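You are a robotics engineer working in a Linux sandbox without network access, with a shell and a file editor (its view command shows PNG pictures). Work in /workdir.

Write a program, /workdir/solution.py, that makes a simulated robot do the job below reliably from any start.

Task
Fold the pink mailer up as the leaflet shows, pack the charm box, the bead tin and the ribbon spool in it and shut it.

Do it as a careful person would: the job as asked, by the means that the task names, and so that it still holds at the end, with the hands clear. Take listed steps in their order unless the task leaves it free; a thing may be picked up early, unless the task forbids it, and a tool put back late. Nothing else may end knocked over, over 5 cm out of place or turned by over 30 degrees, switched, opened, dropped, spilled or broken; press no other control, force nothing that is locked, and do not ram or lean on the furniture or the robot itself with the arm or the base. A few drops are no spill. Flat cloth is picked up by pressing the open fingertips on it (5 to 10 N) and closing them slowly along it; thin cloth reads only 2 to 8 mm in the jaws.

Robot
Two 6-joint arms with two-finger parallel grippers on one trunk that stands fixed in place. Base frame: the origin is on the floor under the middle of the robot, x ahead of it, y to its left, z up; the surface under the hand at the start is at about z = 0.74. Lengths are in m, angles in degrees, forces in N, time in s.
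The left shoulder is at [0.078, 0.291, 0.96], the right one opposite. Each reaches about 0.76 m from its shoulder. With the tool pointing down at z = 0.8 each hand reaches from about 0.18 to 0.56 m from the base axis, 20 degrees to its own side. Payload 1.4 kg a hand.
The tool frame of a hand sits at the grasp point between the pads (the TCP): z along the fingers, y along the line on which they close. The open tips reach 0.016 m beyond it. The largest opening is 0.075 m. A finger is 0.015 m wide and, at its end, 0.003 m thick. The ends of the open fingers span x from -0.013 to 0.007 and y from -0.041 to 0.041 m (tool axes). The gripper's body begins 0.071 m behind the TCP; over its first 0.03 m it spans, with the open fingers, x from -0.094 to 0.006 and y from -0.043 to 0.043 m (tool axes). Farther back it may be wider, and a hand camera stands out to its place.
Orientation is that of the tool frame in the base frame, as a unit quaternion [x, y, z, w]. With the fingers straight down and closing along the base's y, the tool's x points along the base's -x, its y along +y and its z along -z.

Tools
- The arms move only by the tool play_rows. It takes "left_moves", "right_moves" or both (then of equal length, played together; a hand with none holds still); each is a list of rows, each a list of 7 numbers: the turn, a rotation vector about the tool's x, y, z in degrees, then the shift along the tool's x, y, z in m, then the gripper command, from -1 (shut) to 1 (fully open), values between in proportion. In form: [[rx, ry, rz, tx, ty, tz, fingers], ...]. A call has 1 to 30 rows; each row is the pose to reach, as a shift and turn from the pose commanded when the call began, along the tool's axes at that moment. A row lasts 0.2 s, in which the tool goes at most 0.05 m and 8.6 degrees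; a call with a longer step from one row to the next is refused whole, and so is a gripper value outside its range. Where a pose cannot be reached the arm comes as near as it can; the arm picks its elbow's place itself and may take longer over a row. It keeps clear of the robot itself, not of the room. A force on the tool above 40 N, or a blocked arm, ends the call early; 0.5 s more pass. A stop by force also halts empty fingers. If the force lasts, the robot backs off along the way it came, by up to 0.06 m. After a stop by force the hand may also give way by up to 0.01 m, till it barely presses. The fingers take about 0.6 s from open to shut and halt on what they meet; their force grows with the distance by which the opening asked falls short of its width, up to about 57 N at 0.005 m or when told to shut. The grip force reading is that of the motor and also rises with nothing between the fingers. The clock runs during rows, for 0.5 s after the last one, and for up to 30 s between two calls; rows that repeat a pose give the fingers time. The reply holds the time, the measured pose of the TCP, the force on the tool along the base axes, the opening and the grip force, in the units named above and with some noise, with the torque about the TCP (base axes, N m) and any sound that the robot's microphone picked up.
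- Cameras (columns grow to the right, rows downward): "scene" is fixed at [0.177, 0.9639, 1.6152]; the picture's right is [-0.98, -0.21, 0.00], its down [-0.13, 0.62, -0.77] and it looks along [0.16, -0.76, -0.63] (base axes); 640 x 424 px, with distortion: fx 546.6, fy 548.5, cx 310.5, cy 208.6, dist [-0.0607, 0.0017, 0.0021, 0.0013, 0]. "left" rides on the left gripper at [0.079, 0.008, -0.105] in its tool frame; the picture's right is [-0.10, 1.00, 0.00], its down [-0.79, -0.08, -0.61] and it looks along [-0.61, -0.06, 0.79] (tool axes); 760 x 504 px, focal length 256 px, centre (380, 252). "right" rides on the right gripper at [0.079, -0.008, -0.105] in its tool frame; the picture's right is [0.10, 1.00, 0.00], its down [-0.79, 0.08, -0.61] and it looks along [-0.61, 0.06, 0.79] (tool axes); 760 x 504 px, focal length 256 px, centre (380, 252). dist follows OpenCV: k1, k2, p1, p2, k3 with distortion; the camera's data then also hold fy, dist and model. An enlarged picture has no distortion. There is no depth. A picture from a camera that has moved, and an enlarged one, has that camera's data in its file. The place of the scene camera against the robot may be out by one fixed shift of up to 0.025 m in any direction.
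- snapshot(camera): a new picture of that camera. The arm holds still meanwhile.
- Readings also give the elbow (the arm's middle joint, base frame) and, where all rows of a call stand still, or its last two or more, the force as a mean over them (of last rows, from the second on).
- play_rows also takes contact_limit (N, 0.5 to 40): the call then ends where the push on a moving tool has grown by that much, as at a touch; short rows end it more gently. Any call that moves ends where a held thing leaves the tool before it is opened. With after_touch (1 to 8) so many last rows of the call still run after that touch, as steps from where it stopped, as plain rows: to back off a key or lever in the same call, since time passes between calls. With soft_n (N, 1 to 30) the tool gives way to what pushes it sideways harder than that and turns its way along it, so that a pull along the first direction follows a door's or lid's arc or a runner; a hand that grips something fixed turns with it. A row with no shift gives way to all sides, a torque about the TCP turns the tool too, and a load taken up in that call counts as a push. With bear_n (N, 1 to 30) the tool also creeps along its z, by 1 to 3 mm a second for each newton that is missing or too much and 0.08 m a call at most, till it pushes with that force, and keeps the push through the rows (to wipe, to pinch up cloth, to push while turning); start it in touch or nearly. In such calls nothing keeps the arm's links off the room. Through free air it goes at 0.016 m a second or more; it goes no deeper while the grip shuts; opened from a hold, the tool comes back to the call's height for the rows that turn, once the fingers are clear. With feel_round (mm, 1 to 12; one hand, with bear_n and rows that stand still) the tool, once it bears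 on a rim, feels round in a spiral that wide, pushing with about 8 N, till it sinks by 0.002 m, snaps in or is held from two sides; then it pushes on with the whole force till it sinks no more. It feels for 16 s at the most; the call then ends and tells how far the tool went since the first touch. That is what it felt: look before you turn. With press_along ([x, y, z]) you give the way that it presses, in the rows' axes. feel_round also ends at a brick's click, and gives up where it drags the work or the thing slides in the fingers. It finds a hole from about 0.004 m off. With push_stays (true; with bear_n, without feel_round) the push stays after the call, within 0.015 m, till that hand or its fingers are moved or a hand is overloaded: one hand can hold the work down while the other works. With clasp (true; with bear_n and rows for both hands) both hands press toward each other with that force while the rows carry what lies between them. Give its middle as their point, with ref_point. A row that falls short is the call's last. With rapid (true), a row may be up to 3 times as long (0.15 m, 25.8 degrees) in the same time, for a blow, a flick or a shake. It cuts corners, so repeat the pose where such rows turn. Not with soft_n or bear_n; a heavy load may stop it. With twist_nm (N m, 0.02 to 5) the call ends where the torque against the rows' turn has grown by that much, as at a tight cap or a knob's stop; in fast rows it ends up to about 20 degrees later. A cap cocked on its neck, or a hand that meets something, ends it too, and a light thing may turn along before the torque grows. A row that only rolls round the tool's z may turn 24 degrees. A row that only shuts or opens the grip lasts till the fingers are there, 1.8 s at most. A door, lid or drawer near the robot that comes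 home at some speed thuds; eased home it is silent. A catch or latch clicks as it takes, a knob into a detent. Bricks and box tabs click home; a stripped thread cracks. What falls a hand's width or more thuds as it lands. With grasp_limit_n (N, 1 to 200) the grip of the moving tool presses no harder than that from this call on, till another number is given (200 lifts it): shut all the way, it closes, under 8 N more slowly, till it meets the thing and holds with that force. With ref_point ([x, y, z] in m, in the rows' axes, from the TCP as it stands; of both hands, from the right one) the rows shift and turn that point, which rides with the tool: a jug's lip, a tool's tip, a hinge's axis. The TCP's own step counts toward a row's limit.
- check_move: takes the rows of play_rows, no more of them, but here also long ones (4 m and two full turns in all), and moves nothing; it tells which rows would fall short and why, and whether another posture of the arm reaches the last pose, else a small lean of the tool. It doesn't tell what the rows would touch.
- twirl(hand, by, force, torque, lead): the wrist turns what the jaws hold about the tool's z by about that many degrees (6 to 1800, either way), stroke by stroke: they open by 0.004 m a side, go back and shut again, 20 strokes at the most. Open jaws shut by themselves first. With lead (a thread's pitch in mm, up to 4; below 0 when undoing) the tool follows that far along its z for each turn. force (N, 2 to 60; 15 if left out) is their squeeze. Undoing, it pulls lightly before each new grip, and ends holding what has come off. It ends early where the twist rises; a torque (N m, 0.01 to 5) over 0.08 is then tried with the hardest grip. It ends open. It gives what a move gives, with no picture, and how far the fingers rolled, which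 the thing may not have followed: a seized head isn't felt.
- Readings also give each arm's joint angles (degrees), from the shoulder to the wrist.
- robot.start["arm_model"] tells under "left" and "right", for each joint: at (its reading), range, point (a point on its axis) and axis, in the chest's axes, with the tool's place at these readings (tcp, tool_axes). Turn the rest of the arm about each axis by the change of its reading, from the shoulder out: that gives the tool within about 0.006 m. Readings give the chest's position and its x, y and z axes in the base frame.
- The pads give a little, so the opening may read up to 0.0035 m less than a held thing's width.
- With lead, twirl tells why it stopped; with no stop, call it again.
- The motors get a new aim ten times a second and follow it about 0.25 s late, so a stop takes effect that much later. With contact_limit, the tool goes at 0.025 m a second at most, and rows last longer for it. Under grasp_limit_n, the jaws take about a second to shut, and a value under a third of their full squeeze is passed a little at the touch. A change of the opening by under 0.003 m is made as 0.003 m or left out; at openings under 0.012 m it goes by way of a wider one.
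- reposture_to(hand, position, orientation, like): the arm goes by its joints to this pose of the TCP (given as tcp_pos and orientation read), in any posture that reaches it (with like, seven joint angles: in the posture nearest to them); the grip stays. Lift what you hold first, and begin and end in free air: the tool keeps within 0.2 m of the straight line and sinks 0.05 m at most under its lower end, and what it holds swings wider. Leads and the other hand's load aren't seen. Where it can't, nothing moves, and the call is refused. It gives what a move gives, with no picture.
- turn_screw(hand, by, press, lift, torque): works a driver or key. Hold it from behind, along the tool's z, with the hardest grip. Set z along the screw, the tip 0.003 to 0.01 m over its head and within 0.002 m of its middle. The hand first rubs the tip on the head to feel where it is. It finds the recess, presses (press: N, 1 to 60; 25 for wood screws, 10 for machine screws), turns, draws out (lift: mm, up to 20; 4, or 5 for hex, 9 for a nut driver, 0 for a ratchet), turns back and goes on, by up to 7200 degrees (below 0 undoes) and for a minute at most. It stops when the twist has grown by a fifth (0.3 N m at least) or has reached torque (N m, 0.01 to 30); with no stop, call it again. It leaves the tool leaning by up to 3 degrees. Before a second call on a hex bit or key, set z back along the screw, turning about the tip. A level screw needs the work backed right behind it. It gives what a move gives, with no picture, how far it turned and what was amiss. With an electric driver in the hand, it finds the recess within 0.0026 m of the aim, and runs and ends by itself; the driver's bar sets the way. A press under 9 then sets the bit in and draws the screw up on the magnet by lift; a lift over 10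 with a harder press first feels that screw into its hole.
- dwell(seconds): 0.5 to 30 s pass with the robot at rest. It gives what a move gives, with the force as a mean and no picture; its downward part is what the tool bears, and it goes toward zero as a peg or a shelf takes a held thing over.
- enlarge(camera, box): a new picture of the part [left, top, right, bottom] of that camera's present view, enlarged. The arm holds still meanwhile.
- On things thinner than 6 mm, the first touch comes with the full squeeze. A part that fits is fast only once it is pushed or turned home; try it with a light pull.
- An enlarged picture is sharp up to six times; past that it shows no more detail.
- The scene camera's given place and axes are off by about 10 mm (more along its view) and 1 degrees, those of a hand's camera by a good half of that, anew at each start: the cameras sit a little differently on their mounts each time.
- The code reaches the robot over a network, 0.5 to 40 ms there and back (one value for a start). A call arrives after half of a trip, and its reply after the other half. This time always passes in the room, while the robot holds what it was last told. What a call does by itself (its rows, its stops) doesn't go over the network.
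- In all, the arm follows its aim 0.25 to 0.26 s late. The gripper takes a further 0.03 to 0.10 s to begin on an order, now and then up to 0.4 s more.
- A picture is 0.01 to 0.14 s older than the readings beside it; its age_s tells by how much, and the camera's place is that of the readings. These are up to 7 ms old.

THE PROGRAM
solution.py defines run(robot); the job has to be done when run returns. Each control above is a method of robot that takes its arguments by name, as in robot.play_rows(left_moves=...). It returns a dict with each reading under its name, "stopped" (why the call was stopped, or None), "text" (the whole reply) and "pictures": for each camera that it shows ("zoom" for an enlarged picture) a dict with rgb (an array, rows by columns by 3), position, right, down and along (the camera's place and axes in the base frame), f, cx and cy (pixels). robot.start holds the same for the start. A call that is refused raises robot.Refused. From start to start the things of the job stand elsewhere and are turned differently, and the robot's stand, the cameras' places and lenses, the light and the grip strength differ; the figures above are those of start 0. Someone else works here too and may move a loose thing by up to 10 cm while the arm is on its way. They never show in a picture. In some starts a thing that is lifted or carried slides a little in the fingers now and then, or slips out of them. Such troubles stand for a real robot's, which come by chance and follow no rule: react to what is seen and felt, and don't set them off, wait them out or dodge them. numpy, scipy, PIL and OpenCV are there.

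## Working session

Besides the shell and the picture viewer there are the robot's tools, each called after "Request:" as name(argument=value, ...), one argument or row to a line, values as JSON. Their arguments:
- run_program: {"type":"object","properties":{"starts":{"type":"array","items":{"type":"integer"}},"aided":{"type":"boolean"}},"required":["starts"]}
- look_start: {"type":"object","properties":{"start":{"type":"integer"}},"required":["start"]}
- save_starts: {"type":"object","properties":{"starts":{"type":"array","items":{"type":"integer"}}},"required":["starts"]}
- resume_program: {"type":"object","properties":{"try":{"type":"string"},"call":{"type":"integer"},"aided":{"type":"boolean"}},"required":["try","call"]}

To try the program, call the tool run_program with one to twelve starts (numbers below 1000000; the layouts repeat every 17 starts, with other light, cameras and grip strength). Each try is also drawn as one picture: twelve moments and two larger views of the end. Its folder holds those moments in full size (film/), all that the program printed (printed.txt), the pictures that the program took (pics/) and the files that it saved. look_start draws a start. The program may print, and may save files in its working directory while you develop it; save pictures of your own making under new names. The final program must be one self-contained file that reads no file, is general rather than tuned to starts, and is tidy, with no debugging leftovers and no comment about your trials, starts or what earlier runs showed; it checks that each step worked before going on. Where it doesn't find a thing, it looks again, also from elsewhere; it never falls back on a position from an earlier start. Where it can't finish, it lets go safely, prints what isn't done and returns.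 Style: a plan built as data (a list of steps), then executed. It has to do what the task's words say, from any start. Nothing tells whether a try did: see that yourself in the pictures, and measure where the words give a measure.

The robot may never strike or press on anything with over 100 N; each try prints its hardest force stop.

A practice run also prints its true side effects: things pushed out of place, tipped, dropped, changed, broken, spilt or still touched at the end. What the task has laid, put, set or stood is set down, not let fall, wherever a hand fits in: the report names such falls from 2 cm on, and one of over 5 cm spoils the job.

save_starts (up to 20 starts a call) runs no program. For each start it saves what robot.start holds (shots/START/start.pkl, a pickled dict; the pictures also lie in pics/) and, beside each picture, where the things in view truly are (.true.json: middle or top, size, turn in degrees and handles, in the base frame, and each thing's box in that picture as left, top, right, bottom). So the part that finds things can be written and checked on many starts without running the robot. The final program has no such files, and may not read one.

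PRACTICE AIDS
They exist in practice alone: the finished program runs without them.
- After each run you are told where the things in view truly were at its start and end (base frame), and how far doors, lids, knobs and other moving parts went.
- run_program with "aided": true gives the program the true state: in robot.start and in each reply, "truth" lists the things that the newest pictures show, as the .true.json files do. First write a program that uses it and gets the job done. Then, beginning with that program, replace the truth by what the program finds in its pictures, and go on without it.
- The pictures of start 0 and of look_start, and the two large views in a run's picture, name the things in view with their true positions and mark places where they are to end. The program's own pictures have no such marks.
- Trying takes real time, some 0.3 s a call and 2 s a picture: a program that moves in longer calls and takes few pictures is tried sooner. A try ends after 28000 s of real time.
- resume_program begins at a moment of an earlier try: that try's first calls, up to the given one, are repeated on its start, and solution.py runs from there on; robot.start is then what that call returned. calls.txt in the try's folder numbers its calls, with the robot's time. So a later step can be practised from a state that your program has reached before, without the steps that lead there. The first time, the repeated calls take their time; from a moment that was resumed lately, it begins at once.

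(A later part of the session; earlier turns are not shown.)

```bash
cd /workdir; cat src/g_bench.py
```

```text
# ---------------------------------------------------------------- what the hands can do to the mailer

PARKED = {"left": downward((0.28, 0.33, 0.97)), "right": downward((0.28, -0.45, 0.97))}

# Where on the table the arms do each step best: x, y, heading, and what of the mailer lies flat meanwhile.
CROSS, BOX = rectangle(0.06, 0.222), rectangle(0.065, 0.095)
STATIONS = {"pry": (0.375, -0.195, -26, OUTLINE),
            "fold": (0.375, -0.12, -65, OUTLINE[OUTLINE[:, 0] > -0.06]),
            "right ears": (0.375, -0.195, -9, CROSS),
            "left ears": (0.36, -0.195, -3, CROSS),
            "right side": (0.362, -0.195, 4, CROSS),
            "left side": (0.368, -0.185, -2, BOX),
            "pack": (0.33, -0.035, -12, np.array(mirrored([(0.11, 0.14), (0.06, 0.14), (-0.065, 0.1)]))),
            "wings": (0.33, -0.08, 13, BOX),
            "shut": (0.468, -0.095, -11, BOX)}


def grip(x, y, lean, flip):
    """The tool's pose in a panel's axes, with its tips at x, y. Without lean (toward y) they point at the crease."""
    z = np.array([-cos(lean), sin(lean), 0])
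    R = np.column_stack([np.cross(flip * Z, z), flip * Z, z])
    return pose(R, np.array([x, y, 0]) - R @ TIP)


class Bench(Rig):
    """The robot at the mailer, whose pose is self.M. Points, directions and forces are given in the mailer's axes."""

    def __init__(self, robot):
        super().__init__(robot)
        self.M, self.angles = None, {}
        self.sure = False                         # whether the last look bore that out
        self.doubted = None                       # its pose when a glance last told that it had been moved
        self.rolled, self.latched = set(), set()  # the sides that have been rolled over, and those whose tabs have clicked in
        self.holder = None                        # the hand that holds the mailer down, and its force
        self.busy = dict.fromkeys(SIDES, False)   # the hands that are at the mailer
        self.tray, self.edge = None, None         # the tray's pose, and an x at which there is table for certain
        self.tries, self.attempt = Counter(), 1

    def demand(self, condition, otherwise):
        if not condition:
            raise Trouble(otherwise)

    def manages(self, what, action, *arguments):
        try:
            action(*arguments)
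        except (Trouble, self.robot.Refused) as trouble:
            print(f"Trouble as it went to {what}: {trouble}")
            return False
        return True

    def perform(self, step):
        """Try a step, take the hands off if it goes wrong, and look at what has come of it."""
        self.tries[step.what] += 1
        self.attempt = self.tries[step.what]
        if not self.manages(step.what, step.action, self):
            self.manages("let go", self.stand_off)
        if self.M is not None and not self.manages("look", self.see, step.outcome):
            self.manages("raise the hands", self.rise)
            self.manages("look", self.see, step.outcome)

    def angle(self, name):
        return self.angles.get(name, 0.0)

    def vec(self, v):
        return np.asarray(v, float) @ self.M[:3, :3].T

    def panel(self, name, changes=None):
        """A panel's pose in the mailer's axes, with some creases at other angles than they have now."""
        return fold({**self.angles, **(changes or {})})[name]

    def place(self, name, changes=None, M=None):
        return (self.M if M is None else M) @ self.panel(name, changes)

    def hand(self, point, z, x, at=TIP):
        """The tool's pose that has its point `at` on `point`, its z along z and its x about along x."""
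        R = frame(z, x)
        return self.M @ pose(R, np.asarray(point, float) - R @ at)

    def off(self, T, by):
        return shifted(T, self.vec(by))

    # looking

    def viewpoint(self, side, target, offsets, askance=0):
        """A pose from which the camera faces the target, past the fingers: from the first offset (back, outward, up)
        that is in easy reach."""
        arm, best = self.arms[side], (-np.inf, None)
        for ahead, aside, up in offsets:
            sight = np.array([ahead, -SIGN[side] * aside, -up])
            for swivel, turn in product((0, 30, -30, 60), (askance, -askance)):
                R = frame(sight, rot(Z, SIGN[side] * swivel) @ (sight * (-1, -1, 0))) @ rot(X, turn) @ rot(Y, 19)
                T = pose(R, target - sight - R @ arm.mount[:3, 3])
                room = min(arm.room(T), 500 * (T[0, 3] - 0.2))
                if room > 12:
                    return T
                best = max(best, (room, T), key=lambda pair: pair[0])
        return best[1]

    def lookout(self, side, higher=0.0):
        offsets = product((0.13, 0.2, 0.07), (0.26 - higher, 0.33), (0.31 + higher, 0.26))
        return self.viewpoint(side, app(self.M, (0.04, 0, 0.04)), offsets, 16)

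    def see(self, outcome=None):
        """Bring the free hands to their lookouts and find the mailer's pose and its creases' angles anew; if in doubt,
        or if it has gone far, once more. The outcome holds the angles that creases were meant to take since the last look."""
        free = [side for side in SIDES if not self.busy[side]]
        for higher, margin in ((0, 0.04), (0.05, 0.15)):
            self.move({side: self.arms[side].swing([self.lookout(side, higher)]) for side in free}, step=0.04, linger=1)
            expected, around = self.M, np.vstack([self.outline(), self.outline(outcome)])
            self.estimate([self.look_at(side, around, margin) for side in free], outcome or {})
            if self.sure and apart(expected, self.M)[0] < 0.05:
                return

    def glance(self, side):
        """Make sure, from where the hand is, that the mailer has not been moved in the meantime.
        If a good look has just shown such an alarm to be false, this view is not asked again."""
        doubted, self.doubted = self.doubted, None
        if (doubted is None or apart(doubted, self.M)[0] > 0.007) and not in_place(self.look(side), self.M, self.angles):
            self.doubted = self.M
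            raise Trouble("the mailer has been moved")

    def outline(self, changes=None):
        return np.vstack([app(self.M @ T, PANELS[name].corners) for name, T in fold({**self.angles, **(changes or {})}).items()])

    def look_at(self, side, points, margin):
        """A picture enlarged to the surroundings of these points."""
        arm = self.arms[side]
        local = app(inv(arm.pose @ arm.mount), points)
        depth = np.maximum(local[:, 2:], 0.05)
        pixels, pad = arm.centre + arm.focal * local[:, :2] / depth, arm.focal * margin / depth
        low, high = (pixels - pad).min(0), (pixels + pad).max(0)
        half = arm.centre * min(1, ((high - low) / 2 / arm.centre).max())
        middle = np.clip((low + high) / 2, half, 2 * arm.centre - half)
        return self.look(side, np.r_[middle - half, middle + half].astype(int).tolist())

    def estimate(self, pictures, outcome):
        self.M, self.angles, agreement = track(pictures, self.M, self.angles, outcome, self.locked())
        self.sure = agreement > 0.75

    def locked(self):
        """The creases that cannot move, or cannot be seen any more."""
        names = [name for side in self.latched for name in side_wall(side)]
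        return names + ["back wall"] * (len(self.latched) == 2) + WINGS * int(self.angle("lid") > 45)

    # moving

    def clear(self, M, outline):
        """The pose M, as much farther to the right as it takes for the outline to stay clear of the tray."""
        points = edge_marks(np.c_[outline, 0 * outline[:, 0]])[0]
        while np.linalg.norm(np.maximum(np.abs(app(inv(self.tray) @ M, points)[:, :2]) - TRAY_HALF, 0), axis=1).min() < 0.012:
            M = shifted(M, -0.005 * Y)
        return M

    def station(self, name):
        x, y, yaw, outline = STATIONS[name]
        return self.clear(on_table(max(x, self.edge + (0.1 if name == "pry" else 0.055)), y, yaw), outline)

    def is_at(self, name, distance=0.02, angle=6):
        return max(np.divide(apart(self.M, self.station(name)), (distance, angle))) < 1

    def route(self, name):
        goal = self.station(name)
        count = int(max(np.divide(apart(self.M, goal), (0.01, 4)))) + 1
        return [self.clear(between(self.M, goal, (k + 1) / count), STATIONS[name][3]) for k in range(count)]

    def carry(self, station):
        """Slide the mailer to a station with the hands that are at it."""
        if self.is_at(station, 0.006, 2):
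            return
        way, held = self.route(station), {side: inv(self.M) @ self.arms[side].aim for side in SIDES if self.busy[side]}
        self.move({side: [M @ G for M in [self.M, *way]] for side, G in held.items()}, dict.fromkeys(held, -1 * Z), step=0.025, linger=1)
        self.M = way[-1]
        if self.holder:
            self.press(self.holder[0], self.arms[self.holder[0]].aim, self.holder[1])

    def come(self, side, goals, opening):
        """Take a hand through these poses. The other one, unless it is at work on the mailer, makes room."""
        goals = {side: np.reshape(goals, (-1, 4, 4))}
        if not self.busy[OTHER[side]]:
            goals[OTHER[side]] = [PARKED[OTHER[side]]]
        self.arms[side].opening = opening
        self.move({side: self.arms[side].swing(poses) for side, poses in goals.items()}, linger=1)

    def approach(self, side, goals, opening):
        self.come(side, goals, opening)
        if not any(self.busy.values()):
            self.glance(side)
        self.busy[side] = True

    def leave(self, side, path, **options):
        self.go(side, path, **options)
        self.busy[side] = False
        if self.holder and self.holder[0] == side:
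            self.holder = None

    def press(self, side, T, force):
        """Hold the mailer down with the hand at this pose."""
        self.go(side, T, -force * Z, step=0.015, linger=1)
        self.holder = side, force

    def work(self, side, path, pushes=0.0, opening=None, **options):
        """Move one hand, pushing as told; a hand that holds the mailer down leans against that push."""
        if opening is not None:
            self.arms[side].opening = opening
        path = np.reshape(path, (-1, 4, 4))
        paths, pushes = {side: path}, {side: self.vec(np.broadcast_to(pushes, (len(path), 3)))}
        if self.holder and self.holder[0] != side:
            other, force = self.holder
            paths[other], pushes[other] = self.arms[other].aim, -force * Z - 0.5 * pushes[side][-1] * (1, 1, 0)
        self.move(paths, pushes, **options)

    def insist(self, side, stages, least, most):
        """Go to each stage's pose, pushing in its direction with the force that the hand felt last, within limits."""
        for T, direction in stages:
            force = np.clip(self.arms[side].felt() @ self.vec(direction), least, most)
            self.work(side, T, force * direction, step=0.015)

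    def pinch(self, side, name, G, run_up=0.05, opening=0.04):
        T = self.place(name) @ G
        early = shifted(back(T, run_up + 0.02), 0.03 * Z)
        self.approach(side, [early] * int(self.arms[side].room(early) > 3) + [back(T, run_up)], opening)
        self.go(side, T, step=0.02, linger=1)
        self.demand(0.0012 < self.fingers(side, 0, grasp_limit_n=200) < 0.005, f"the {side} hand has missed the {name}")

    def let_go(self, side, run_up=0.07, opening=0.04):
        arm = self.arms[side]
        self.go(side, arm.aim)
        self.fingers(side, opening)
        self.leave(side, back(arm.aim, run_up))

    def stand_off(self):
        """Take the hands off whatever they are at, out along their fingers and up."""
        for side in sorted(SIDES, key=lambda side: bool(self.holder) and self.holder[0] == side):
            arm = self.arms[side]
            if not self.busy[side]:
                continue
            self.manages("ease off", self.go, side, arm.pose)
            if self.width(side) > 0.001:
                self.manages("open the hand", self.fingers, side, min(self.width(side) + 0.015, 0.075))
            for distance, rise in ((0.06, 0.05), (0.06, 0.0), (0.03, 0.03), (0.0, 0.05)):
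                out = back(arm.aim, distance)
                if self.manages("draw back", self.go, side, [out, shifted(out, rise * Z)]):
                    break
        self.busy, self.holder = dict.fromkeys(SIDES, False), None

    def rise(self):
        for side, arm in self.arms.items():
            self.manages("raise a hand", self.go, side, [back(arm.pose, 0.04), shifted(back(arm.pose, 0.04), 0.06 * Z)])
```

```bash
cd /workdir; cat src/h_fold.py
```

```text
# ---------------------------------------------------------------- folding the blank into a box

# The tool's z and x with a front ear at 55, 105 and 170 degrees.
FRONT_EAR_HANDS = {
    "left": [(0.2, -0.7, -0.67, 0, 0.7, -0.7), (0.1, -0.74, -0.67, 0.1, 0.66, -0.7), (-0.14, -0.72, -0.68, 0.25, 0.66, -0.7)],
    "right": [(0.1, 0.56, -0.82, 0, 0.8, 0.6), (0, 0.56, -0.83, -0.2, 0.8, 0.58), (-0.15, 0.56, -0.82, -0.2, 0.8, 0.58)]}
# Rolling a side wall over: angles of its top and inner wall, the finger's place on the inner wall, tilt, push in and down.
ROLLING = [(12, 8, 0.015, 35, 5, 2), (36, 12, 0.014, 35, 5, 5.5), (62, 15, 0.013, 32, 4.5, 8.5), (85, 20, 0.013, 28, 3, 11),
           (72, 10, 0.018, 25, 2, 2)]
# Then down round the double wall: height of the tips, opening, tilt, push in and down.
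SINKING = [(0.066, 0.046, 8, 2, 2), (0.044, 0.046, 0, 2, 5), (0.03, 0.038, 0, 1, 5), (0.023, 0.038, 0, 0, 2), (0.023, 0.034, 0, 0, 0),
           (0.023, 0.028, 0, 0, 0)]
# From there to where the inner finger lies over the top: height of the outer fingertip and tilt, and the opening.
HOOKING, HOOK = [(0.022, 0), (0.036, 15), (0.046, 30), (0.05, 45)], 0.026
DOUBLE_WALL = 0.009
# The jaws stop a little off what is asked, so several openings near that of the double wall are tried.
TAB_OPENINGS = [(0.0105, 0.0099, 0.0096, 0.0093, 0.0098), (0.0102, 0.0096, 0.009, 0.0099), (0.0108, 0.01, 0.0094, 0.0087)]


class Folding(Bench):

    def slide(self):
        """Press two fingertips on the flat blank and slide it. They slip a third of the way, so they go farther."""
        goal = self.station("pry")
        share = 1 / max(1, *np.divide(apart(self.M, goal), (0.09, 30)))
        goal = self.clear(between(self.M, goal, share), OUTLINE)
        way = [between(self.M, goal, t) for t in np.linspace(0, 1.45, 9)]

        def on(side, spot):
            poses = []
            for M in way:
                point = app(M, (spot[0], SIGN[side] * spot[1], CARD))
                out = (point - self.arms[side].points[0]) * (1, 1, 0)
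                R = frame(unit(out) * np.interp(np.linalg.norm(out), (0.42, 0.66), (0, 0.9)) - Z, -out)
                poses.append(pose(R, point - R @ TIP))
            return poses

        def fit(side, poses):
            slipped = app(inv(self.M), app(poses[4], TIP))[:2].tolist()
            return (cv2.pointPolygonTest(np.float32(OUTLINE), slipped, False) > 0 or poses[0][2, 2] < -0.95) and all(
                T[0, 3] > max(0.25, self.edge + 0.01) and self.arms[side].room(T) > 6 for T in poses[::4])

        spots = [(0, 0.205), (0.03, 0.17), (0.04, 0.12), (0.1, 0.11), (0.19, 0.11), (0.25, 0.05), (-0.09, 0.11), (-0.03, 0.06)]
        choices = [[poses for poses in (on(side, spot) for spot in spots) if fit(side, poses)] for side in SIDES]
        self.demand(all(choices), "the blank is out of reach")
        paths = dict(zip(SIDES, max(product(*choices), key=lambda pair: pair[0][4][1, 3] - pair[1][4][1, 3])))
        self.move({side: self.arms[side].swing([shifted(path[0], 0.08 * Z)]) for side, path in paths.items()}, opening=0)
        self.glance("right")
        self.busy = dict.fromkeys(SIDES, True)
        self.move({side: shifted(path[0], 0.01 * Z) for side, path in paths.items()})
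        self.move({side: path[0] for side, path in paths.items()}, dict.fromkeys(SIDES, -5 * Z), step=0.007, linger=1)
        self.move(paths, {side: 2 * unit(path[-1][:3, 3] - path[0][:3, 3]) - 5 * Z for side, path in paths.items()},
                  step=0.015, linger=2)
        self.move({side: [path[-1], shifted(path[-1], 0.08 * Z)] for side, path in paths.items()})
        self.M, self.busy = goal, dict.fromkeys(SIDES, False)

    def pin_back_wall(self, z, x):
        T = self.hand((0.105, -0.015, CARD), z, x)
        self.approach("right", shifted(T, 0.07 * Z), 0)
        self.go("right", shifted(T, 0.008 * Z))
        self.go("right", T, -3 * Z, step=0.01)
        self.press("right", T, 22)

    def unpin(self):
        T = self.arms["right"].aim
        self.leave("right", [T, shifted(T, 0.08 * Z)])

    def pry(self):
        """With the back wall pinned, push on the blank's front edge and lift it by friction, which starts the crease."""
        opening, force = 0.05, 4.5 + 1.5 * self.attempt

        def at(angle, radius, tilt=6, rise=0.0):
            point = (0.059 - radius * cos(angle), 0.055, radius * sin(angle) + rise)
            return self.hand(point, (sin(tilt), -0.35, -cos(tilt)), Y, (0, -opening / 2, TIP[2]))

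        def lift(top):
            angles = np.linspace(10, top, 6)
            self.work("left", [at(a, 0.178, 6 + 0.3 * a) for a in angles],
                      [rot(Y, a) @ (force, 0, min(a / 8, 2)) for a in angles], step=0.025)

        self.pin_back_wall((-0.08, 0.28, -0.96), (-0.3, -0.95, 0))
        self.approach("left", at(0, 0.195, 15, 0.1), opening)
        self.work("left", at(0, 0.187, rise=0.006), linger=1)
        self.work("left", [at(0, 0.186)] * 2, [0 * Z, -2 * Z], step=0.01)
        self.work("left", at(0, 0.18), (3, 0, -2), step=0.01)
        self.work("left", at(0, 0.18), (force, 0, -4))
        self.demand(any(self.manages("lift the blank", lift, top) for top in (58, 53, 48)), "the hands are in each other's way")
        self.work("left", [at(29, 0.179, 12), at(29, 0.2, 12)], [rot(Y, 29) @ (0.4 * force, 0, 0), 0 * Z], step=0.015)
        self.leave("left", at(29, 0.2, 12, 0.05))
        self.unpin()

    def tip_up(self):
        """Get a finger under the lifted front and push the floor up past upright, so that it stays tipped."""
        def finger(point, share=0.0):
            return self.hand(point, blend(share, (0, 1), [(0.6, -0.35, -0.72), (0.86, -0.4, -0.31)]), (-0.28, 1, 0))

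        angles = np.linspace(16, 102, 10)
        walls = [self.panel("front wall", {"tipped": a}) for a in angles]
        path = [finger(app(P, (0.043, -0.06, np.interp(a, (16, 46), (-0.024, -0.005)))), (a - 16) / 30) for a, P in zip(angles, walls)]
        self.pin_back_wall((-0.25, 0.28, -0.93), (-0.1, -1, 0))
        self.approach("left", finger((-0.135, 0.12, 0.1)), 0)
        self.work("left", [finger((-0.14, 0.125, 0.025)), finger((-0.105, 0.11, 0.016)), finger((-0.098, 0.06, 0.016))], step=0.015)
        self.work("left", path, [np.interp(a, (16, 46), (0.5, 1.5)) * P[:3, 2] for a, P in zip(angles, walls)], step=0.02)
        self.call("dwell", seconds=2)
        self.work("left", path[:2:-1])
        self.leave("left", [self.off(path[3], (-0.03, 0.04, 0)), self.off(path[3], (-0.05, 0.12, 0.12))])
        self.unpin()

    def fold_front(self):
        """Take the front wall, set the floor down where the hand can turn well, and bend the wall far over."""
        G, tipped, now = grip(0.033, -0.055, -28, -1), self.angle("tipped"), self.angle("front wall")
        self.pinch("right", "front wall", G)
        way = self.route("fold")
        shares = np.linspace(0, 1, len(way) + 1)[1:]
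        self.go("right", [self.place("front wall", {"tipped": tipped * (1 - t), "front wall": now + (68 - now) * t}, M) @ G
                          for t, M in zip(shares, way)], np.outer(shares, -3 * Z), step=0.02)
        self.M, self.angles["tipped"] = way[-1], 0

        def at(*angles):
            return [self.place("front wall", {"front wall": a}) @ G for a in angles]

        self.go("right", at(80, 100, 120, 140, 148), np.outer((4, 4, 7, 7, 9), -Z))
        self.call("dwell", seconds=10)
        self.go("right", at(125, 105, 86), -2 * Z)
        self.let_go("right")

    def hold_front(self, side, G, angle):
        self.pinch(side, "front wall", G)
        self.angles["front wall"] = angle
        self.press(side, self.place("front wall") @ G, 10)

    def fold_back(self):
        """Take the lid and bend the back wall far over by it."""
        G = grip(0.08, -0.065, 33, 1)

        def at(*pairs):
            return [self.place("lid", {"back wall": wall, "lid": lid}) @ G for wall, lid in pairs]

        self.hold_front("left", grip(0.032, -0.06, -15, -1), 72)
        self.see()
        self.pinch("right", "lid", G, 0.07)
        angles = [a for a in (55, 70, 85, 100, 115, 130, 146) if a > self.angle("back wall")]
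        self.work("right", at(*((a, min(self.angle("lid"), 100 - a)) for a in angles)),
                  [blend(a, (55, 85, 115, 146), [(-3, 0, -1), (-3, 0, -3), (-3, 0, -8), (-1, 0, -14)]) for a in angles], step=0.02)
        self.call("dwell", seconds=10)
        self.work("right", at((120, -30), (100, -22), (86, -18)))
        self.let_go("right", 0.08)
        self.let_go("left")

    def turn_round(self):
        """Slide the mailer by its front wall to where each hand can work on one side."""
        G = grip(0.032, 0, 0, -1)
        self.pinch("right", "front wall", G)
        self.carry("right ears")
        self.let_go("right", 0.08)

    def hold_front_from(self, side, angle):
        self.hold_front(side, grip(0.032, -SIGN[side] * 0.055, SIGN[side] * 27, SIGN[side]), angle)

    def ear_is_in(self, name):
        return 80 < self.angle(name) < 118

    def fold_ears(self, side):
        self.hold_front_from(OTHER[side], 83)
        self.carry(side + " ears")
        for end in ("back", "front"):
            if not self.ear_is_in(f"{side} {end} ear"):
                self.see()
                self.fold_ear(side, end)
        self.let_go(OTHER[side])

    def fold_ear(self, side, end):
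        """Sweep an ear round with a fingertip until it almost lies on its wall; it springs back to about square."""
        name, s = f"{side} {end} ear", SIGN[side]

        def at(angle):
            if end == "front":
                axes, height = blend(angle, (55, 105, 170), FRONT_EAR_HANDS[side]), np.interp(angle, (30, 90), (0.022, 0.032))
            else:
                turn = np.interp(angle, (20, 70, 160), (0, 10, 50))
                axes, height = (sin(turn), -s * cos(turn), -0.9, -cos(turn), -s * sin(turn), 0), 0.02
            P = self.panel(name, {name: angle})
            point = app(P, (np.interp(angle, (30, 90), (0.044, 0.041)), 0, -0.007))
            return self.hand(point + P[:3, 1] * (height - point[2]) / P[2, 1], axes[:3], axes[3:])

        angles = (-10, 20, 40, 60, 80, 100, 120, 140, 155, 165 if end == "front" else 170)
        self.approach(side, self.off(at(-33), (0.05 if end == "front" else -0.06, s * 0.07, 0.06)), 0)
        self.work(side, [self.off(at(-33), (0, s * 0.04, 0.005)), at(-33)])
        self.work(side, [at(a) for a in angles], [(1.3 if a < 150 else 2) * self.panel(name, {name: a})[:3, 2] for a in angles],
                  step=0.015)
        self.call("dwell", seconds=5)
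        self.leave(side, [at(a) for a in (150, 120, 95, 75)] + [self.off(at(75), (0, s * 0.04, 0.07))])
        self.angles[name] = 98

    def straighten(self):
        """Stand the front wall upright, and push the back wall up from behind a wing of the lid."""
        def at(angle):
            return self.hand(app(self.panel("left lid wing", {"back wall": angle}), (0.036, 0.015, -0.01)), (0.2, -0.88, -0.42), -X)

        self.hold_front_from("right", 92)
        self.see()
        angles = np.linspace(self.angle("back wall"), 100, 4)
        behind = at(angles[0] - 8)
        self.approach("left", self.off(behind, (-0.08, 0.08, 0.02)), 0)
        self.work("left", [self.off(behind, 0.045 * Y), behind])
        self.work("left", [at(a) for a in angles], [0.7 * self.panel("lid", {"back wall": a})[:3, 2] for a in angles], step=0.015)
        self.call("dwell", seconds=1)
        self.leave("left", [at(80), self.off(at(80), 0.05 * Y), self.off(at(80), (-0.03, 0.08, 0.04))])
        self.carry("right side")
        self.let_go("right")

    def side_hand(self, side, tilt, lean=22):
        """The tool's z for work on a side wall, tilted in across it and leant along it."""
        return np.array([sin(lean), -SIGN[side] * sin(tilt) * cos(lean), -cos(tilt) * cos(lean)])

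    def astride(self, side, height, opening, tilt=0):
        """The pose with the jaws across a side wall and the outer finger on its outer face."""
        return self.hand((0, SIGN[side] * (0.0948 - opening / 2), height), self.side_hand(side, tilt), -X)

    def hold_side(self, T, force):
        self.approach("right", back(T, 0.07), 0.035)
        self.go("right", T, step=0.02, linger=1)
        self.demand(0.007 < self.fingers("right", 0.006, grasp_limit_n=200) < 0.012, "the right hand has missed the side wall")
        self.press("right", T, force)

    def bring_box(self, station):
        self.hold_side(self.hand((-0.03, -0.0903, 0.04), self.side_hand("right", 0, 10), -X), 2)
        self.carry(station)
        self.let_go("right")

    def fold_side(self, side):
        """Raise a side wall, roll it over the ears and click its tabs into the floor. The other hand holds the box."""
        if side == "right":
            G = grip(-0.012, 0, 20, -1)
            self.pinch("left", "left lid wing", G, 0.085)
            self.press("left", self.arms["left"].aim, 8)
            self.angles.update({"back wall": 89, "lid": -19})
            self.press("left", self.place("left lid wing") @ G, 8)
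        else:
            self.hold_side(self.astride("right", 0.03, DOUBLE_WALL), 6)
        self.see()
        clicks = self.clicks
        if side in self.rolled:
            self.carry(side + " side")
            self.catch_side(side)
        else:
            self.raise_side(side, *((0.028, 4) if side == "right" else (0.003, 9)))
            if side == "left":
                self.carry("left side")
            self.roll_side(side)
        self.latch_side(side, clicks + 2)
        self.let_go(OTHER[side], 0.1)

    def raise_side(self, side, lift, roll):
        """The other hand lifts this side of the box off the table, so that a finger gets under the wall."""
        out, (other, force) = SIGN[side] * Y, self.holder
        held = self.arms[other].aim

        def finger(beyond, height, tilt):
            ahead = np.interp(height, (0.03, 0.1), (0.025, 0.005))
            return self.hand(ahead * X + out * (0.0933 + beyond) + height * Z, self.side_hand(side, tilt, 25), -X)

        self.approach(side, [finger(0.16, 0.1, 45), finger(0.155, 0.03, 50)], 0)
        self.go(other, [held, shifted(self.M @ about(-0.093 * out, X, roll * SIGN[side]) @ inv(self.M) @ held, lift * Z)], step=0.015)
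        self.go(side, [finger(0.145, 0.02, 55), finger(0.116, 0.014, 55)], step=0.02)
        self.go(other, held, step=0.015)
        self.press(other, held, force)
        angles = np.array([15, 30, 45, 60, 75, 88])
        radii, tilts = np.interp(angles, (10, 60), (0.116, 0.1)), np.interp(angles, (40, 90), (50, 35))
        self.work(side, [finger(r * cos(a - 5), r * sin(a - 5), tilt) for a, r, tilt in zip(angles, radii, tilts)],
                  [1.2 * (Z * cos(a) - out * sin(a)) for a in angles], step=0.02)

    def roll_side(self, side):
        """One finger pushes the inner wall over the top; then the two go down astride the double wall."""
        out, opening = SIGN[side] * Y, 0.034

        def at(top, inner, place, tilt, outer=90):
            P = self.panel(side + " inner wall", {side + " outer wall": outer, side + " wall top": top, side + " inner wall": inner})
            return self.hand(app(P, (place, 0, -CARD / 2)), self.side_hand(side, tilt), -X, (0.007, -SIGN[side] * opening / 2, TIP[2]))

        self.work(side, at(3, 3, 0.017, 35, 78), -1.5 * out, opening, linger=1, step=0.015)
        for *where, inward, down in ROLLING:
            self.work(side, at(*where), -inward * out - down * Z, step=0.015)
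        self.rolled.add(side)
        for height, opening, tilt, inward, down in SINKING:
            self.work(side, self.astride(side, height, opening, tilt), -inward * out - down * Z, opening, step=0.015)

    def latch_side(self, side, clicks):
        """Stroke the inner wall down until its tabs are heard to click in; if they don't, press on its top in between."""
        for number, openings in enumerate(TAB_OPENINGS):
            if number:
                self.work(side, self.hooked(side, *HOOKING[0]), opening=HOOK, linger=1)
                self.work(side, [self.hooked(side, *stage) for stage in HOOKING[1:]], step=0.02)
                self.press_top(side)
            for opening in (0.023, 0.018):
                self.work(side, self.astride(side, 0.025, opening), opening=opening, linger=2)
            for opening in openings:
                if self.clicks < clicks:
                    self.stroke(side, opening, 4 + 2 * number)
            if self.clicks >= clicks:
                self.latched.add(side)
                self.angles.update(side_wall(side))
                break
        self.fingers(side, 0.04)
        self.leave(side, self.off(self.arms[side].aim, (0.012, 0, 0.085)))

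    def stroke(self, side, opening, force):
        """Close the jaws nearly on the double wall, which brings the tabs to their slots, and draw them down."""
        self.work(side, self.astride(side, 0.026, 0.0145), opening=0.0145, linger=1)
        self.work(side, self.astride(side, 0.026, opening), opening=opening, linger=4)
        self.work(side, self.astride(side, 0.017, opening), -force * Z, step=0.01, linger=2)
        self.work(side, self.astride(side, 0.019, opening), opening=0.0145, linger=1)

    def hooked(self, side, height, tilt, opening=HOOK, outer=90):
        """The pose with the outer fingertip on the outer wall at this height, and the inner finger slanting over the top."""
        P = self.panel(side + " outer wall", {side + " outer wall": outer})
        return self.hand(app(P, (height, 0, -0.002)), self.side_hand(side, tilt), -X, (0, SIGN[side] * opening / 2, TIP[2]))

    def press_top(self, side):
        for force in (8, 15, 22):
            self.work(side, self.hooked(side, 0.036, 45), -force * Z, step=0.01, linger=2)
        self.work(side, [self.hooked(side, *stage) for stage in HOOKING[::-1]], step=0.02)

    def catch_side(self, side):
        """Push a rolled wall that has sprung open upright again, and hook the inner finger over it."""
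        inward, now = -1.5 * SIGN[side] * Y, self.angle(side + " outer wall")
        path = [self.hooked(side, 0.05, 45 + (90 - outer) / 5, 0.07, outer) for outer in np.linspace(now - 12, 90, 5)]
        self.approach(side, self.off(path[0], (0, SIGN[side] * 0.04, 0.03)), 0.07)
        self.work(side, path, inward, step=0.015)
        for opening in (0.058, 0.046, 0.036, HOOK):
            self.work(side, self.hooked(side, 0.05, 45, opening), inward)
            self.fingers(side, opening)
        self.press_top(side)
```

```bash
cd /workdir; ls runs | tail -40; for r in 094_start19 094_start20; do echo "#### $r"; awk '/== fold the lid/{p=1} p' runs/$r*/log.txt | cut -c1-210 | head -64; done
```

```text
078_start3
079_start3
080_start3
081_start3
082_start3
083_start14
083_start4
083_start8
084_start0
084_start14
084_start4
084_start8
085_start8
086_start8
087_start8
088_start8
089_start8
090_start0
091_start0
092_start0
093_start18
093_start19
093_start21
093_start22
093_start24
093_start25
093_start31
093_start32
094_start19
094_start20
094_start22
094_start23
094_start25
094_start26
094_start27
094_start28
094_start29
094_start30
094_start32
094_start33
#### 094_start19
== fold the lid's wings in #1 call 921 t=846
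923 hold_front:128   r[-59 -65 75] e[2 1 2] f[-0 0.1 -0] w39.9 l[45 411 215] e[2 -1 -1] f[0.2 -0.5 0.6] w55.9 |3,-1,0 t0 
926 hold_front:128   r[-60 -28 45] e[2 2 1] f[0.1 1.2 -1.7] w39.9 |3,-1,0 t0 
928 hold_front:128   r[-59 -26 45] e[1 0 1] f[-0.2 -0.5 0.5] w2.6 |0,-1,-0 t0 
930 hold_front:130   r[-59 -28 43] e[0 2 2] f[-0.5 -0.3 -8.9] w2.6 |0,-1,-0 t0 
932 bring_lid:23     l[-47 159 280] e[0 -2 2] f[-0.1 0.4 0.8] w55.9 |0,-1,-0 t0 
  seen (0.324,-0.082,12.7) FW=91 LID=-18 q0.97 0s ERR -3.8,-0.7,-0.2 
935 bring_lid:24     l[100 138 165] e[0 0 0] f[-0.1 0.7 1.3] w29.9 |4,1,0 t0 
937 bring_lid:24     l[87 121 130] e[0 -1 2] f[-0.1 0.6 0.7] w29.9 |4,1,0 t0 
939 bring_lid:24     l[86 121 129] e[0 0 3] f[0.2 0.8 1.6] w2.0 |4,1,0 t0 
941 bring_lid:25     l[42 121 131] e[0 -1 2] f[-0.4 0.8 1] w2.0 |4,1,0 t0 
943 bring_lid:27     l[219 52 131] e[5 -3 2] f[0.8 -0.8 -1.7] w2.0 |138,-42,-23 t0 FW=91 BW=91
945 bring_lid:27     r[-59 -25 43] e[4 1 2] f[0.8 0.8 -10.4] w2.6 |-1,2,1 t0 
947 bring_lid:28     l[37 122 131] e[5 -2 3] f[1.2 -0.6 -4] w2.0 |-1,2,1 t0 
949 bring_lid:29     r[-60 -23 45] e[5 -2 1] f[0.8 0.4 -1] w2.6 |-1,2,1 t0 
951 bring_lid:29     r[-55 -23 46] e[0 -2 0] f[-0 0.1 -0.5] w29.6 |-1,2,1 t0 LID=14
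953 bring_lid:29     r[-53 -62 77] e[-1 -1 1] f[-0.4 -0.7 1.2] w29.6 |-1,2,1 t0 
955 bring_lid:30     r[-75 -121 85] e[1 -2 2] f[-0.4 -1.1 1.3] w29.6 |-1,2,1 t0 
957 bring_lid:31     r[29 -176 264] e[0 1 3] f[-0.5 -0.1 1.3] w29.6 |-1,2,0 t0 
  seen (0.466,-0.090,-9.7) FW=95 LID=18 q0.98 0s ERR -1.8,2.2,0.8 LID=5
960 fold_wings:46    r[27 -135 166] e[1 0 3] f[-0.7 -0.6 2] w29.6 |1,-2,-1 t0 
962 fold_wings:46    r[38 -120 131] e[1 0 2] f[-0.3 -0.3 1.2] w29.6 |1,-2,-1 t0 
964 fold_wings:46    r[37 -121 130] e[3 1 3] f[0 -0.2 0.9] w2.0 |2,-2,-2 t0 
966 both:40          l[21 81 130] e[-5 -1 2] f[-1.1 0.1 -0.8] w2.0 r[7 -80 129] e[9 0 3] f[1.5 -0.4 -1.7] w2.0 |2,9,-6 t1 RLW=84 LID=6 TF=-31 LLW=99
968 both:40          l[-19 81 78] e[1 2 3] f[1.6 0.2 -3.6] w2.0 r[-19 -82 82] e[1 -1 0] f[1.6 -0 -2.9] w2.0 |1,0,-0 t0 RIW=98 RLW=88 LLW=90
971 fold_wings:51    l[-19 81 79] e[1 1 3] f[1.5 0.2 -1.3] w2.0 r[-20 -82 82] e[1 0 0] f[2.3 0 -1.5] w2.0 |1,-1,-1 t0 
973 fold_wings:52    l[-19 82 79] e[1 0 3] f[1.6 -0 -1.4] w20.1 r[-20 -84 80] e[2 2 2] f[2.8 0.4 -1.8] w20.1 |2,-0,0 t0 RLW=84 LLW=84
975 fold_wings:54    l[-35 189 140] e[1 4 1] f[-0.3 0.5 0.2] w20.1 r[-35 -190 143] e[1 -2 0] f[0.5 -0.1 -0.7] w20.1 |2,-0,0 t0 
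  seen (0.465,-0.089,-9.6) FW=95 LID=30 TF=-12 LLW=86 RLW=83 q0.94 1s ERR -2.6,0.7,0.1 
== tuck the flap in #1 call 979 t=907
981 prop_lid:64      l[-56 144 98] e[1 2 2] f[-0.7 1.1 0.7] w0.0 r[-123 -387 216] e[1 1 -2] f[0.1 0.3 -0.9] w20.1 |3,-1,-0 t0 LID=26 TF=-12
984 prop_lid:65      l[-33 67 72] e[1 -4 1] f[0.8 -1.4 -0.6] w0.0 |3,-1,-0 t0 
986 prop_lid:66      l[-28 64 65] e[3 -1 3] f[0.4 -0.7 -2.9] w0.0 |5,-2,-1 t0 
988 prop_lid:67      l[-29 66 60] e[4 -2 6] f[0.8 -1.3 -11.9] w0.0 |5,-2,-1 t0 LIW=93 LWT=86
990 tuck:85          r[25 -175 265] e[0 1 2] f[-0.1 -0.1 0.6] w20.1 |5,-2,-1 t0 
  seen (0.468,-0.089,-10.6) FW=95 LID=30 TF=-13 LLW=85 RLW=83 q0.87 0s ERR -2.1,2.6,0.1 LIW=6 FW=5 LWT=-5 LID=5
993 tuck:88          r[59 0 273] e[-2 0 -7] f[0.2 -0 -0.3] w66.0 |2,-3,-0 t0 LLW=81
995 tuck:89          r[43 -1 214] e[-4 1 0] f[-0.5 0.2 0.6] w66.0 |2,-3,-0 t0 
997 tuck:90          r[31 -1 209] e[-6 1 0] f[-1.4 0.2 0.5] w66.0 |2,-3,-0 t0 LIW=85 LWT=94 TF=-4
999 tuck:90          r[14 -3 201] e[-10 3 -8] f[-2.3 0.4 -0.4] w65.6 |-2,-5,-3 t0 LID=30 TF=0 LLW=84
1001 tuck:92          r[-2 -2 191] e[-4 2 -8] f[-2.6 0.6 -5.4] w65.6 |-7,-7,-5 t0 TF=20
1003 tuck:92          r[-9 -1 180] e[-2 1 -3] f[-2.9 0.6 -6.4] w65.6 |-7,-8,-6 t0 RLW=85 TF=38
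1005 tuck:92          r[-11 -1 165] e[-4 1 1] f[-2.3 0.5 -6.4] w65.6 |-7,-8,-6 t0 TF=61
1007 tuck:92          r[-10 -1 154] e[-6 2 2] f[-1.1 0.4 -5] w65.8 |-7,-8,-6 t0 TF=81
1009 tuck:92          r[-14 -1 145] e[-1 1 1] f[1.2 0.5 -3.1] w66.1 |-7,-8,-6 t0 RLW=87 LID=34 TF=82 LLW=86
1011 tuck:92          r[-17 -1 137] e[5 1 1] f[2.8 0.4 -2.2] w66.1 |-7,-8,-6 t0 LID=38 TF=87
1013 tuck:92          r[-14 -1 129] e[7 1 1] f[3.5 0.3 -1.9] w66.1 |-7,-8,-6 t0 LID=40 TF=98
1015 tuck:92          r[-9 -1 126] e[6 1 1] f[4 0.4 -1.9] w66.1 |-7,-8,-6 t0 TF=107
1017 tuck:95          r[-6 -2 124] e[0 2 0] f[3.8 0.5 -1.9] w58.5 |-5,-7,-4 t0 TF=115
1019 tuck:95          r[-9 -4 122] e[0 4 2] f[2.1 0.5 -1.6] w52.5 |-3,-6,-3 t0 TF=113
1021 tuck:96          r[-13 -4 118] e[7 4 0] f[1.1 0.2 -2.3] w45.7 |-3,-6,-3 t0 TF=115
1023 tuck:98          l[-66 152 97] e[2 0 2] f[-0.2 -0.4 -0.7] w0.0 |-3,-6,-3 t0 
1025 tuck:101         r[-20 -3 110] e[10 3 1] f[-0.1 0.1 -3.2] w46.1 |-3,-6,-3 t0 LID=46 LLW=88
1027 tuck:101         r[-25 -3 100] e[10 3 1] f[0.6 0.2 -3.7] w46.1 |-3,-6,-3 t0 LID=52
1029 tuck:101         r[-29 -3 91] e[10 3 2] f[1 0.1 -3.6] w46.1 |-3,-6,-3 t0 LID=59
1031 tuck:101         r[-31 -3 81] e[9 3 3] f[1 -0.1 -3.5] w46.1 |-3,-6,-3 t0 RLW=88 LID=65
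1033 tuck:101         r[-31 -3 80] e[7 3 -1] f[1.1 0.2 -3.6] w46.1 |-3,-6,-3 t0 
1035 tuck:101         r[-37 0 71] e[8 0 3] f[0.9 -0.2 -4.3] w51.2 |-1,-6,-3 t0 LID=74 TF=102
1037 tuck:101         r[-40 0 65] e[6 0 4] f[-0.1 -0.3 -4] w56.4 |-1,-6,-3 t0 LID=79 TF=99
1039 tuck:101         r[-43 1 67] e[3 -1 1] f[-0.1 -0.2 -4.4] w62.4 |-1,-5,-3 t0 LID=81
1041 tuck:101         r[-44 1 66] e[3 -1 2] f[0.2 -0 -3.2] w62.2 |-1,-5,-3 t0 FW=89 LID=88 TF=91
1043 tuck:103         r[-44 1 62] e[3 -1 6] f[0.2 -0 -9.1] w62.2 |-1,-6,-3 t0 LID=91 TF=88
1045 tuck:104         r[-44 -1 119] e[-1 1 1] f[-0.5 0.2 1.5] w62.4 |-1,-6,-3 t0 
  seen (0.463,-0.093,-13.4) FW=92 LID=88 TF=83 q0.99 1s ERR -3.4,1.3,0.1 LIW=14 LWT=-14 RLW=-6 TF=-5
#### 094_start20
== fold the lid's wings in #1 call 867 t=795
869 hold_front:128   r[-58 -66 76] e[1 2 2] f[0.1 0.6 -0.4] w40.0 l[40 409 214] e[1 1 0] f[0.2 0.1 0] w55.9 |3,-0,-0 t0 
872 hold_front:128   r[-62 -28 42] e[4 1 3] f[0 0.1 0.1] w40.0 |3,-0,-0 t0 
874 hold_front:128   r[-59 -27 43] e[1 1 3] f[-0.7 -1.2 1.6] w2.5 |-1,-1,-1 t0 FW=91
876 hold_front:130   r[-60 -29 41] e[1 3 5] f[-0.3 -0.5 -8.2] w2.5 |-2,-1,-1 t0 
878 bring_lid:23     l[-43 161 283] e[-1 1 -3] f[-0.1 0.2 -0] w55.9 |-2,-1,-1 t0 
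  seen (0.327,-0.083,12.1) FW=91 LID=-14 q0.91 0s ERR -2.7,-2.5,-0.1 LID=5
881 bring_lid:24     l[99 137 171] e[-3 0 -4] f[-0.3 -0.3 -1.4] w29.9 |3,3,0 t0 
883 bring_lid:24     l[87 120 132] e[-2 0 1] f[-0.2 0.1 -0.8] w29.9 |3,3,0 t0 
885 bring_lid:24     l[85 120 133] e[0 0 0] f[0.1 -0 -1.2] w2.1 |3,3,0 t0 
887 bring_lid:25     l[44 121 135] e[2 0 -1] f[1.1 -0.5 -2.2] w2.1 |3,3,0 t0 
889 bring_lid:27     l[218 54 135] e[5 -2 -1] f[1.5 -1.4 -3.1] w2.1 |137,-38,-22 t0 
891 bring_lid:27     r[-58 -25 40] e[3 1 5] f[0.3 0.3 -9.3] w2.5 |0,4,1 t0 
893 bring_lid:28     l[39 120 134] e[6 0 0] f[2 -0.7 -5.1] w2.1 |0,4,1 t0 
895 bring_lid:29     r[-58 -23 43] e[3 0 2] f[0.4 0.2 -0.1] w2.5 |0,4,1 t0 
897 bring_lid:29     r[-56 -23 43] e[1 -1 2] f[0.2 0.7 -1] w29.7 |0,4,1 t0 
899 bring_lid:29     r[-58 -61 76] e[3 -1 1] f[0 -0.8 1] w29.7 |0,4,1 t0 
901 bring_lid:30     r[-78 -121 85] e[3 -1 1] f[0.2 -0.3 0.6] w29.7 |0,4,1 t0 LID=12
903 bring_lid:31     r[26 -185 278] e[1 2 2] f[-0.2 0.1 0.7] w29.7 |0,4,1 t0 
  seen (0.469,-0.089,-10.0) FW=92 LID=18 q0.97 0s ERR -0.3,2.3,0.3 BW=-5 LID=6
906 fold_wings:46    r[34 -135 168] e[0 0 2] f[0.2 -0.1 0.2] w29.7 |1,-3,-0 t0 
908 fold_wings:46    r[44 -122 132] e[0 2 2] f[0.3 0.2 -0] w29.7 |0,-2,-0 t0 
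910 fold_wings:46    r[42 -122 130] e[1 2 3] f[-0.1 -0.1 1] w2.3 |2,-3,-0 t0 RLW=3
912 both:40          l[22 82 134] e[-2 -1 0] f[-0.1 -0 -1.5] w2.1 r[18 -81 129] e[3 0 4] f[-0.1 -0.3 -0.7] w2.1 |4,1,-1 t0 RLW=91 LID=3 TF=-27 LLW=93
914 both:40          l[-14 80 87] e[-1 2 -2] f[0.1 0.3 -2.6] w2.1 r[-16 -83 82] e[1 1 2] f[1.4 0.1 -3.2] w2.1 |6,-1,-1 t0 RLW=89 LLW=90
917 fold_wings:51    l[-14 80 88] e[-1 2 -3] f[0.6 0.3 -0.7] w2.1 r[-16 -83 83] e[1 0 1] f[1.9 0.2 -1.4] w2.1 |5,-2,-1 t0 
919 fold_wings:52    l[-13 81 87] e[-2 1 -3] f[-0.2 0.3 -0.3] w20.0 r[-16 -84 83] e[1 1 1] f[2.9 0.6 -2] w20.0 |5,-2,-1 t0 RLW=82 LLW=82
921 fold_wings:54    l[-32 191 144] e[1 1 0] f[-0.2 0 0.2] w20.0 r[-35 -191 143] e[4 -2 3] f[-0.3 -0.4 1.5] w20.0 |5,-2,-1 t0 
  seen (0.472,-0.091,-11.2) FW=95 LID=31 TF=-13 LLW=92 RLW=84 q0.90 1s ERR -1.8,0.7,-0.3 BW=-5 LID=8 LLW=10
== tuck the flap in #1 call 925 t=854
927 prop_lid:64      l[-56 144 98] e[0 1 2] f[0.3 0.1 0.8] w0.0 r[-120 -388 213] e[1 -2 1] f[-0 -0.3 -1.6] w20.0 |2,-1,0 t0 BW=91 LID=23 TF=-10
930 prop_lid:65      l[-30 66 74] e[-2 -2 -1] f[0.5 -0.6 0.3] w0.0 |2,-1,0 t0 
932 prop_lid:66      l[-26 64 65] e[1 -1 3] f[0.7 -0.8 -2.5] w0.0 |5,-2,-1 t0 
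934 prop_lid:67      l[-27 65 61] e[2 -1 5] f[0.7 -0.7 -10.7] w0.0 |5,-3,-1 t0 LIW=98
936 tuck:85          r[27 -185 277] e[0 1 4] f[-0.4 -0 1.3] w20.0 |5,-3,-1 t0 LLW=80
  seen (0.476,-0.091,-11.8) FW=95 LID=31 TF=-12 LLW=84 RLW=105 q0.81 0s ERR -1.1,2.4,0.1 BW=-5 RLW=23 LID=9
939 tuck:88          r[59 -2 259] e[0 2 6] f[-0 0.2 0.9] w65.8 |1,-2,-0 t0 LWT=82
941 tuck:89          r[46 0 214] e[-4 0 0] f[-1 -0.3 0.9] w65.8 |1,-2,-0 t0 RLW=80 TF=-6
943 tuck:90          r[35 0 209] e[-8 0 -1] f[-1.9 -0.1 0.4] w65.5 |1,-2,-0 t0 LIW=94 LWT=85 TF=2
945 tuck:90          r[19 -2 202] e[-10 2 -6] f[-2.6 0.3 -1.1] w65.5 |-5,-6,-4 t0 LIW=92 LWT=88 LID=25 TF=8
947 tuck:92          r[-6 0 185] e[6 0 2] f[-2 0.2 -0.8] w65.5 |-11,-8,-7 t0 LIW=90 LWT=90 RLW=86 LID=35 LLW=86
949 tuck:92          r[-17 -1 170] e[13 1 11] f[-0.7 0.3 0.9] w65.8 |-11,-8,-7 t0 RLW=88 LID=43 TF=5
951 tuck:92          r[-18 -2 166] e[9 2 4] f[-0 0.3 -3] w65.8 |-11,-8,-7 t0 TF=7
953 tuck:92          r[-15 -2 162] e[5 2 -2] f[1.1 0.2 -4.9] w65.8 |-11,-8,-7 t0 TF=11
955 tuck:92          r[-9 -2 158] e[-1 2 -8] f[1.7 0.4 -7] w65.8 |-11,-8,-7 t0 LIW=86 LWT=95
957 tuck:92          r[11 2 143] e[-18 -2 -2] f[0 0.2 -4] w65.5 |-11,-8,-7 t0 TF=2
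959 tuck:92          r[14 3 140] e[-17 -3 -6] f[-0.1 0 -3.1] w65.5 |-11,-8,-7 t0 
961 tuck:92          r[20 3 136] e[-19 -3 -6] f[-0.1 0 -2] w65.8 |-11,-8,-7 t0 
Trouble as it went to tuck the flap in: the tuck flap has not given way
963 stand_off:188    r[21 3 136] e[-2 0 -1] f[-0.3 0.3 -0.2] w65.8 |-11,-8,-7 t0 
965 stand_off:188    r[25 4 137] e[-5 -1 -2] f[-0.8 0.2 -0.4] w74.7 |-11,-8,-7 t0 
965 stand_off:188    r[25 4 137] e[-5 -1 -2] f[-0.8 0.2 -0.4] w74.7 |-11,-8,-7 t0 
Trouble as it went to draw back: the right hand cannot reach [0.48 -0.091 1]
967 stand_off:188    r[10 0 192] e[-3 2 2] f[-0.2 0.1 -0.9] w74.7 |-12,-8,-8 t0 RLW=85 LID=32
969 stand_off:188    l[-32 61 64] e[-1 1 -5] f[0.5 -0 -0.6] w0.0 |-12,-8,-8 t0 
971 stand_off:188    l[-69 105 132] e[2 1 1] f[0.6 -0.7 -0.4] w0.0 |-15,-6,-7 t0 
  seen (0.456,-0.092,-17.1) FW=92 LID=37 TF=-4 LLW=85 RLW=106 q0.89 1s ERR -1.5,1.3,0.6 BW=-5 RWT=-13 LIW=13 LWT=-14 RLW=23 LID=9 TF=-6
== tuck the flap in #2 call 975 t=891
977 prop_lid:64      l[-56 144 99] e[1 2 1] f[0.6 -0 0.8] w0.0 r[-65 -393 214] e[1 -1 0] f[0.2 -0.1 -1.1] w74.7 |2,-2,-1 t0 RWT=94 RLW=83 LID=28 LLW=83
980 prop_lid:65      l[-31 66 73] e[-1 -2 0] f[0.2 -0.5 -0.1] w0.0 |2,-2,-1 t0 
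982 prop_lid:66      l[-27 66 64] e[1 -2 4] f[0.5 -0.6 -2.3] w0.0 |4,-3,-1 t0 
984 prop_lid:67      l[-27 66 60] e[2 -2 6] f[-0 0 -10.4] w0.0 |4,-3,-1 t0 
986 tuck:85          r[47 -184 278] e[-1 1 3] f[-0.1 -0.1 0.5] w74.7 |4,-3,-1 t0 LID=26
  seen (0.459,-0.092,-18.1) FW=92 LID=37 LLW=85 RLW=106 q0.96 0s ERR -1.2,2.9,0.1 BW=-5 RWT=-13 LIW=13 LWT=-14 RLW=23 LID=11 TF=-5
```

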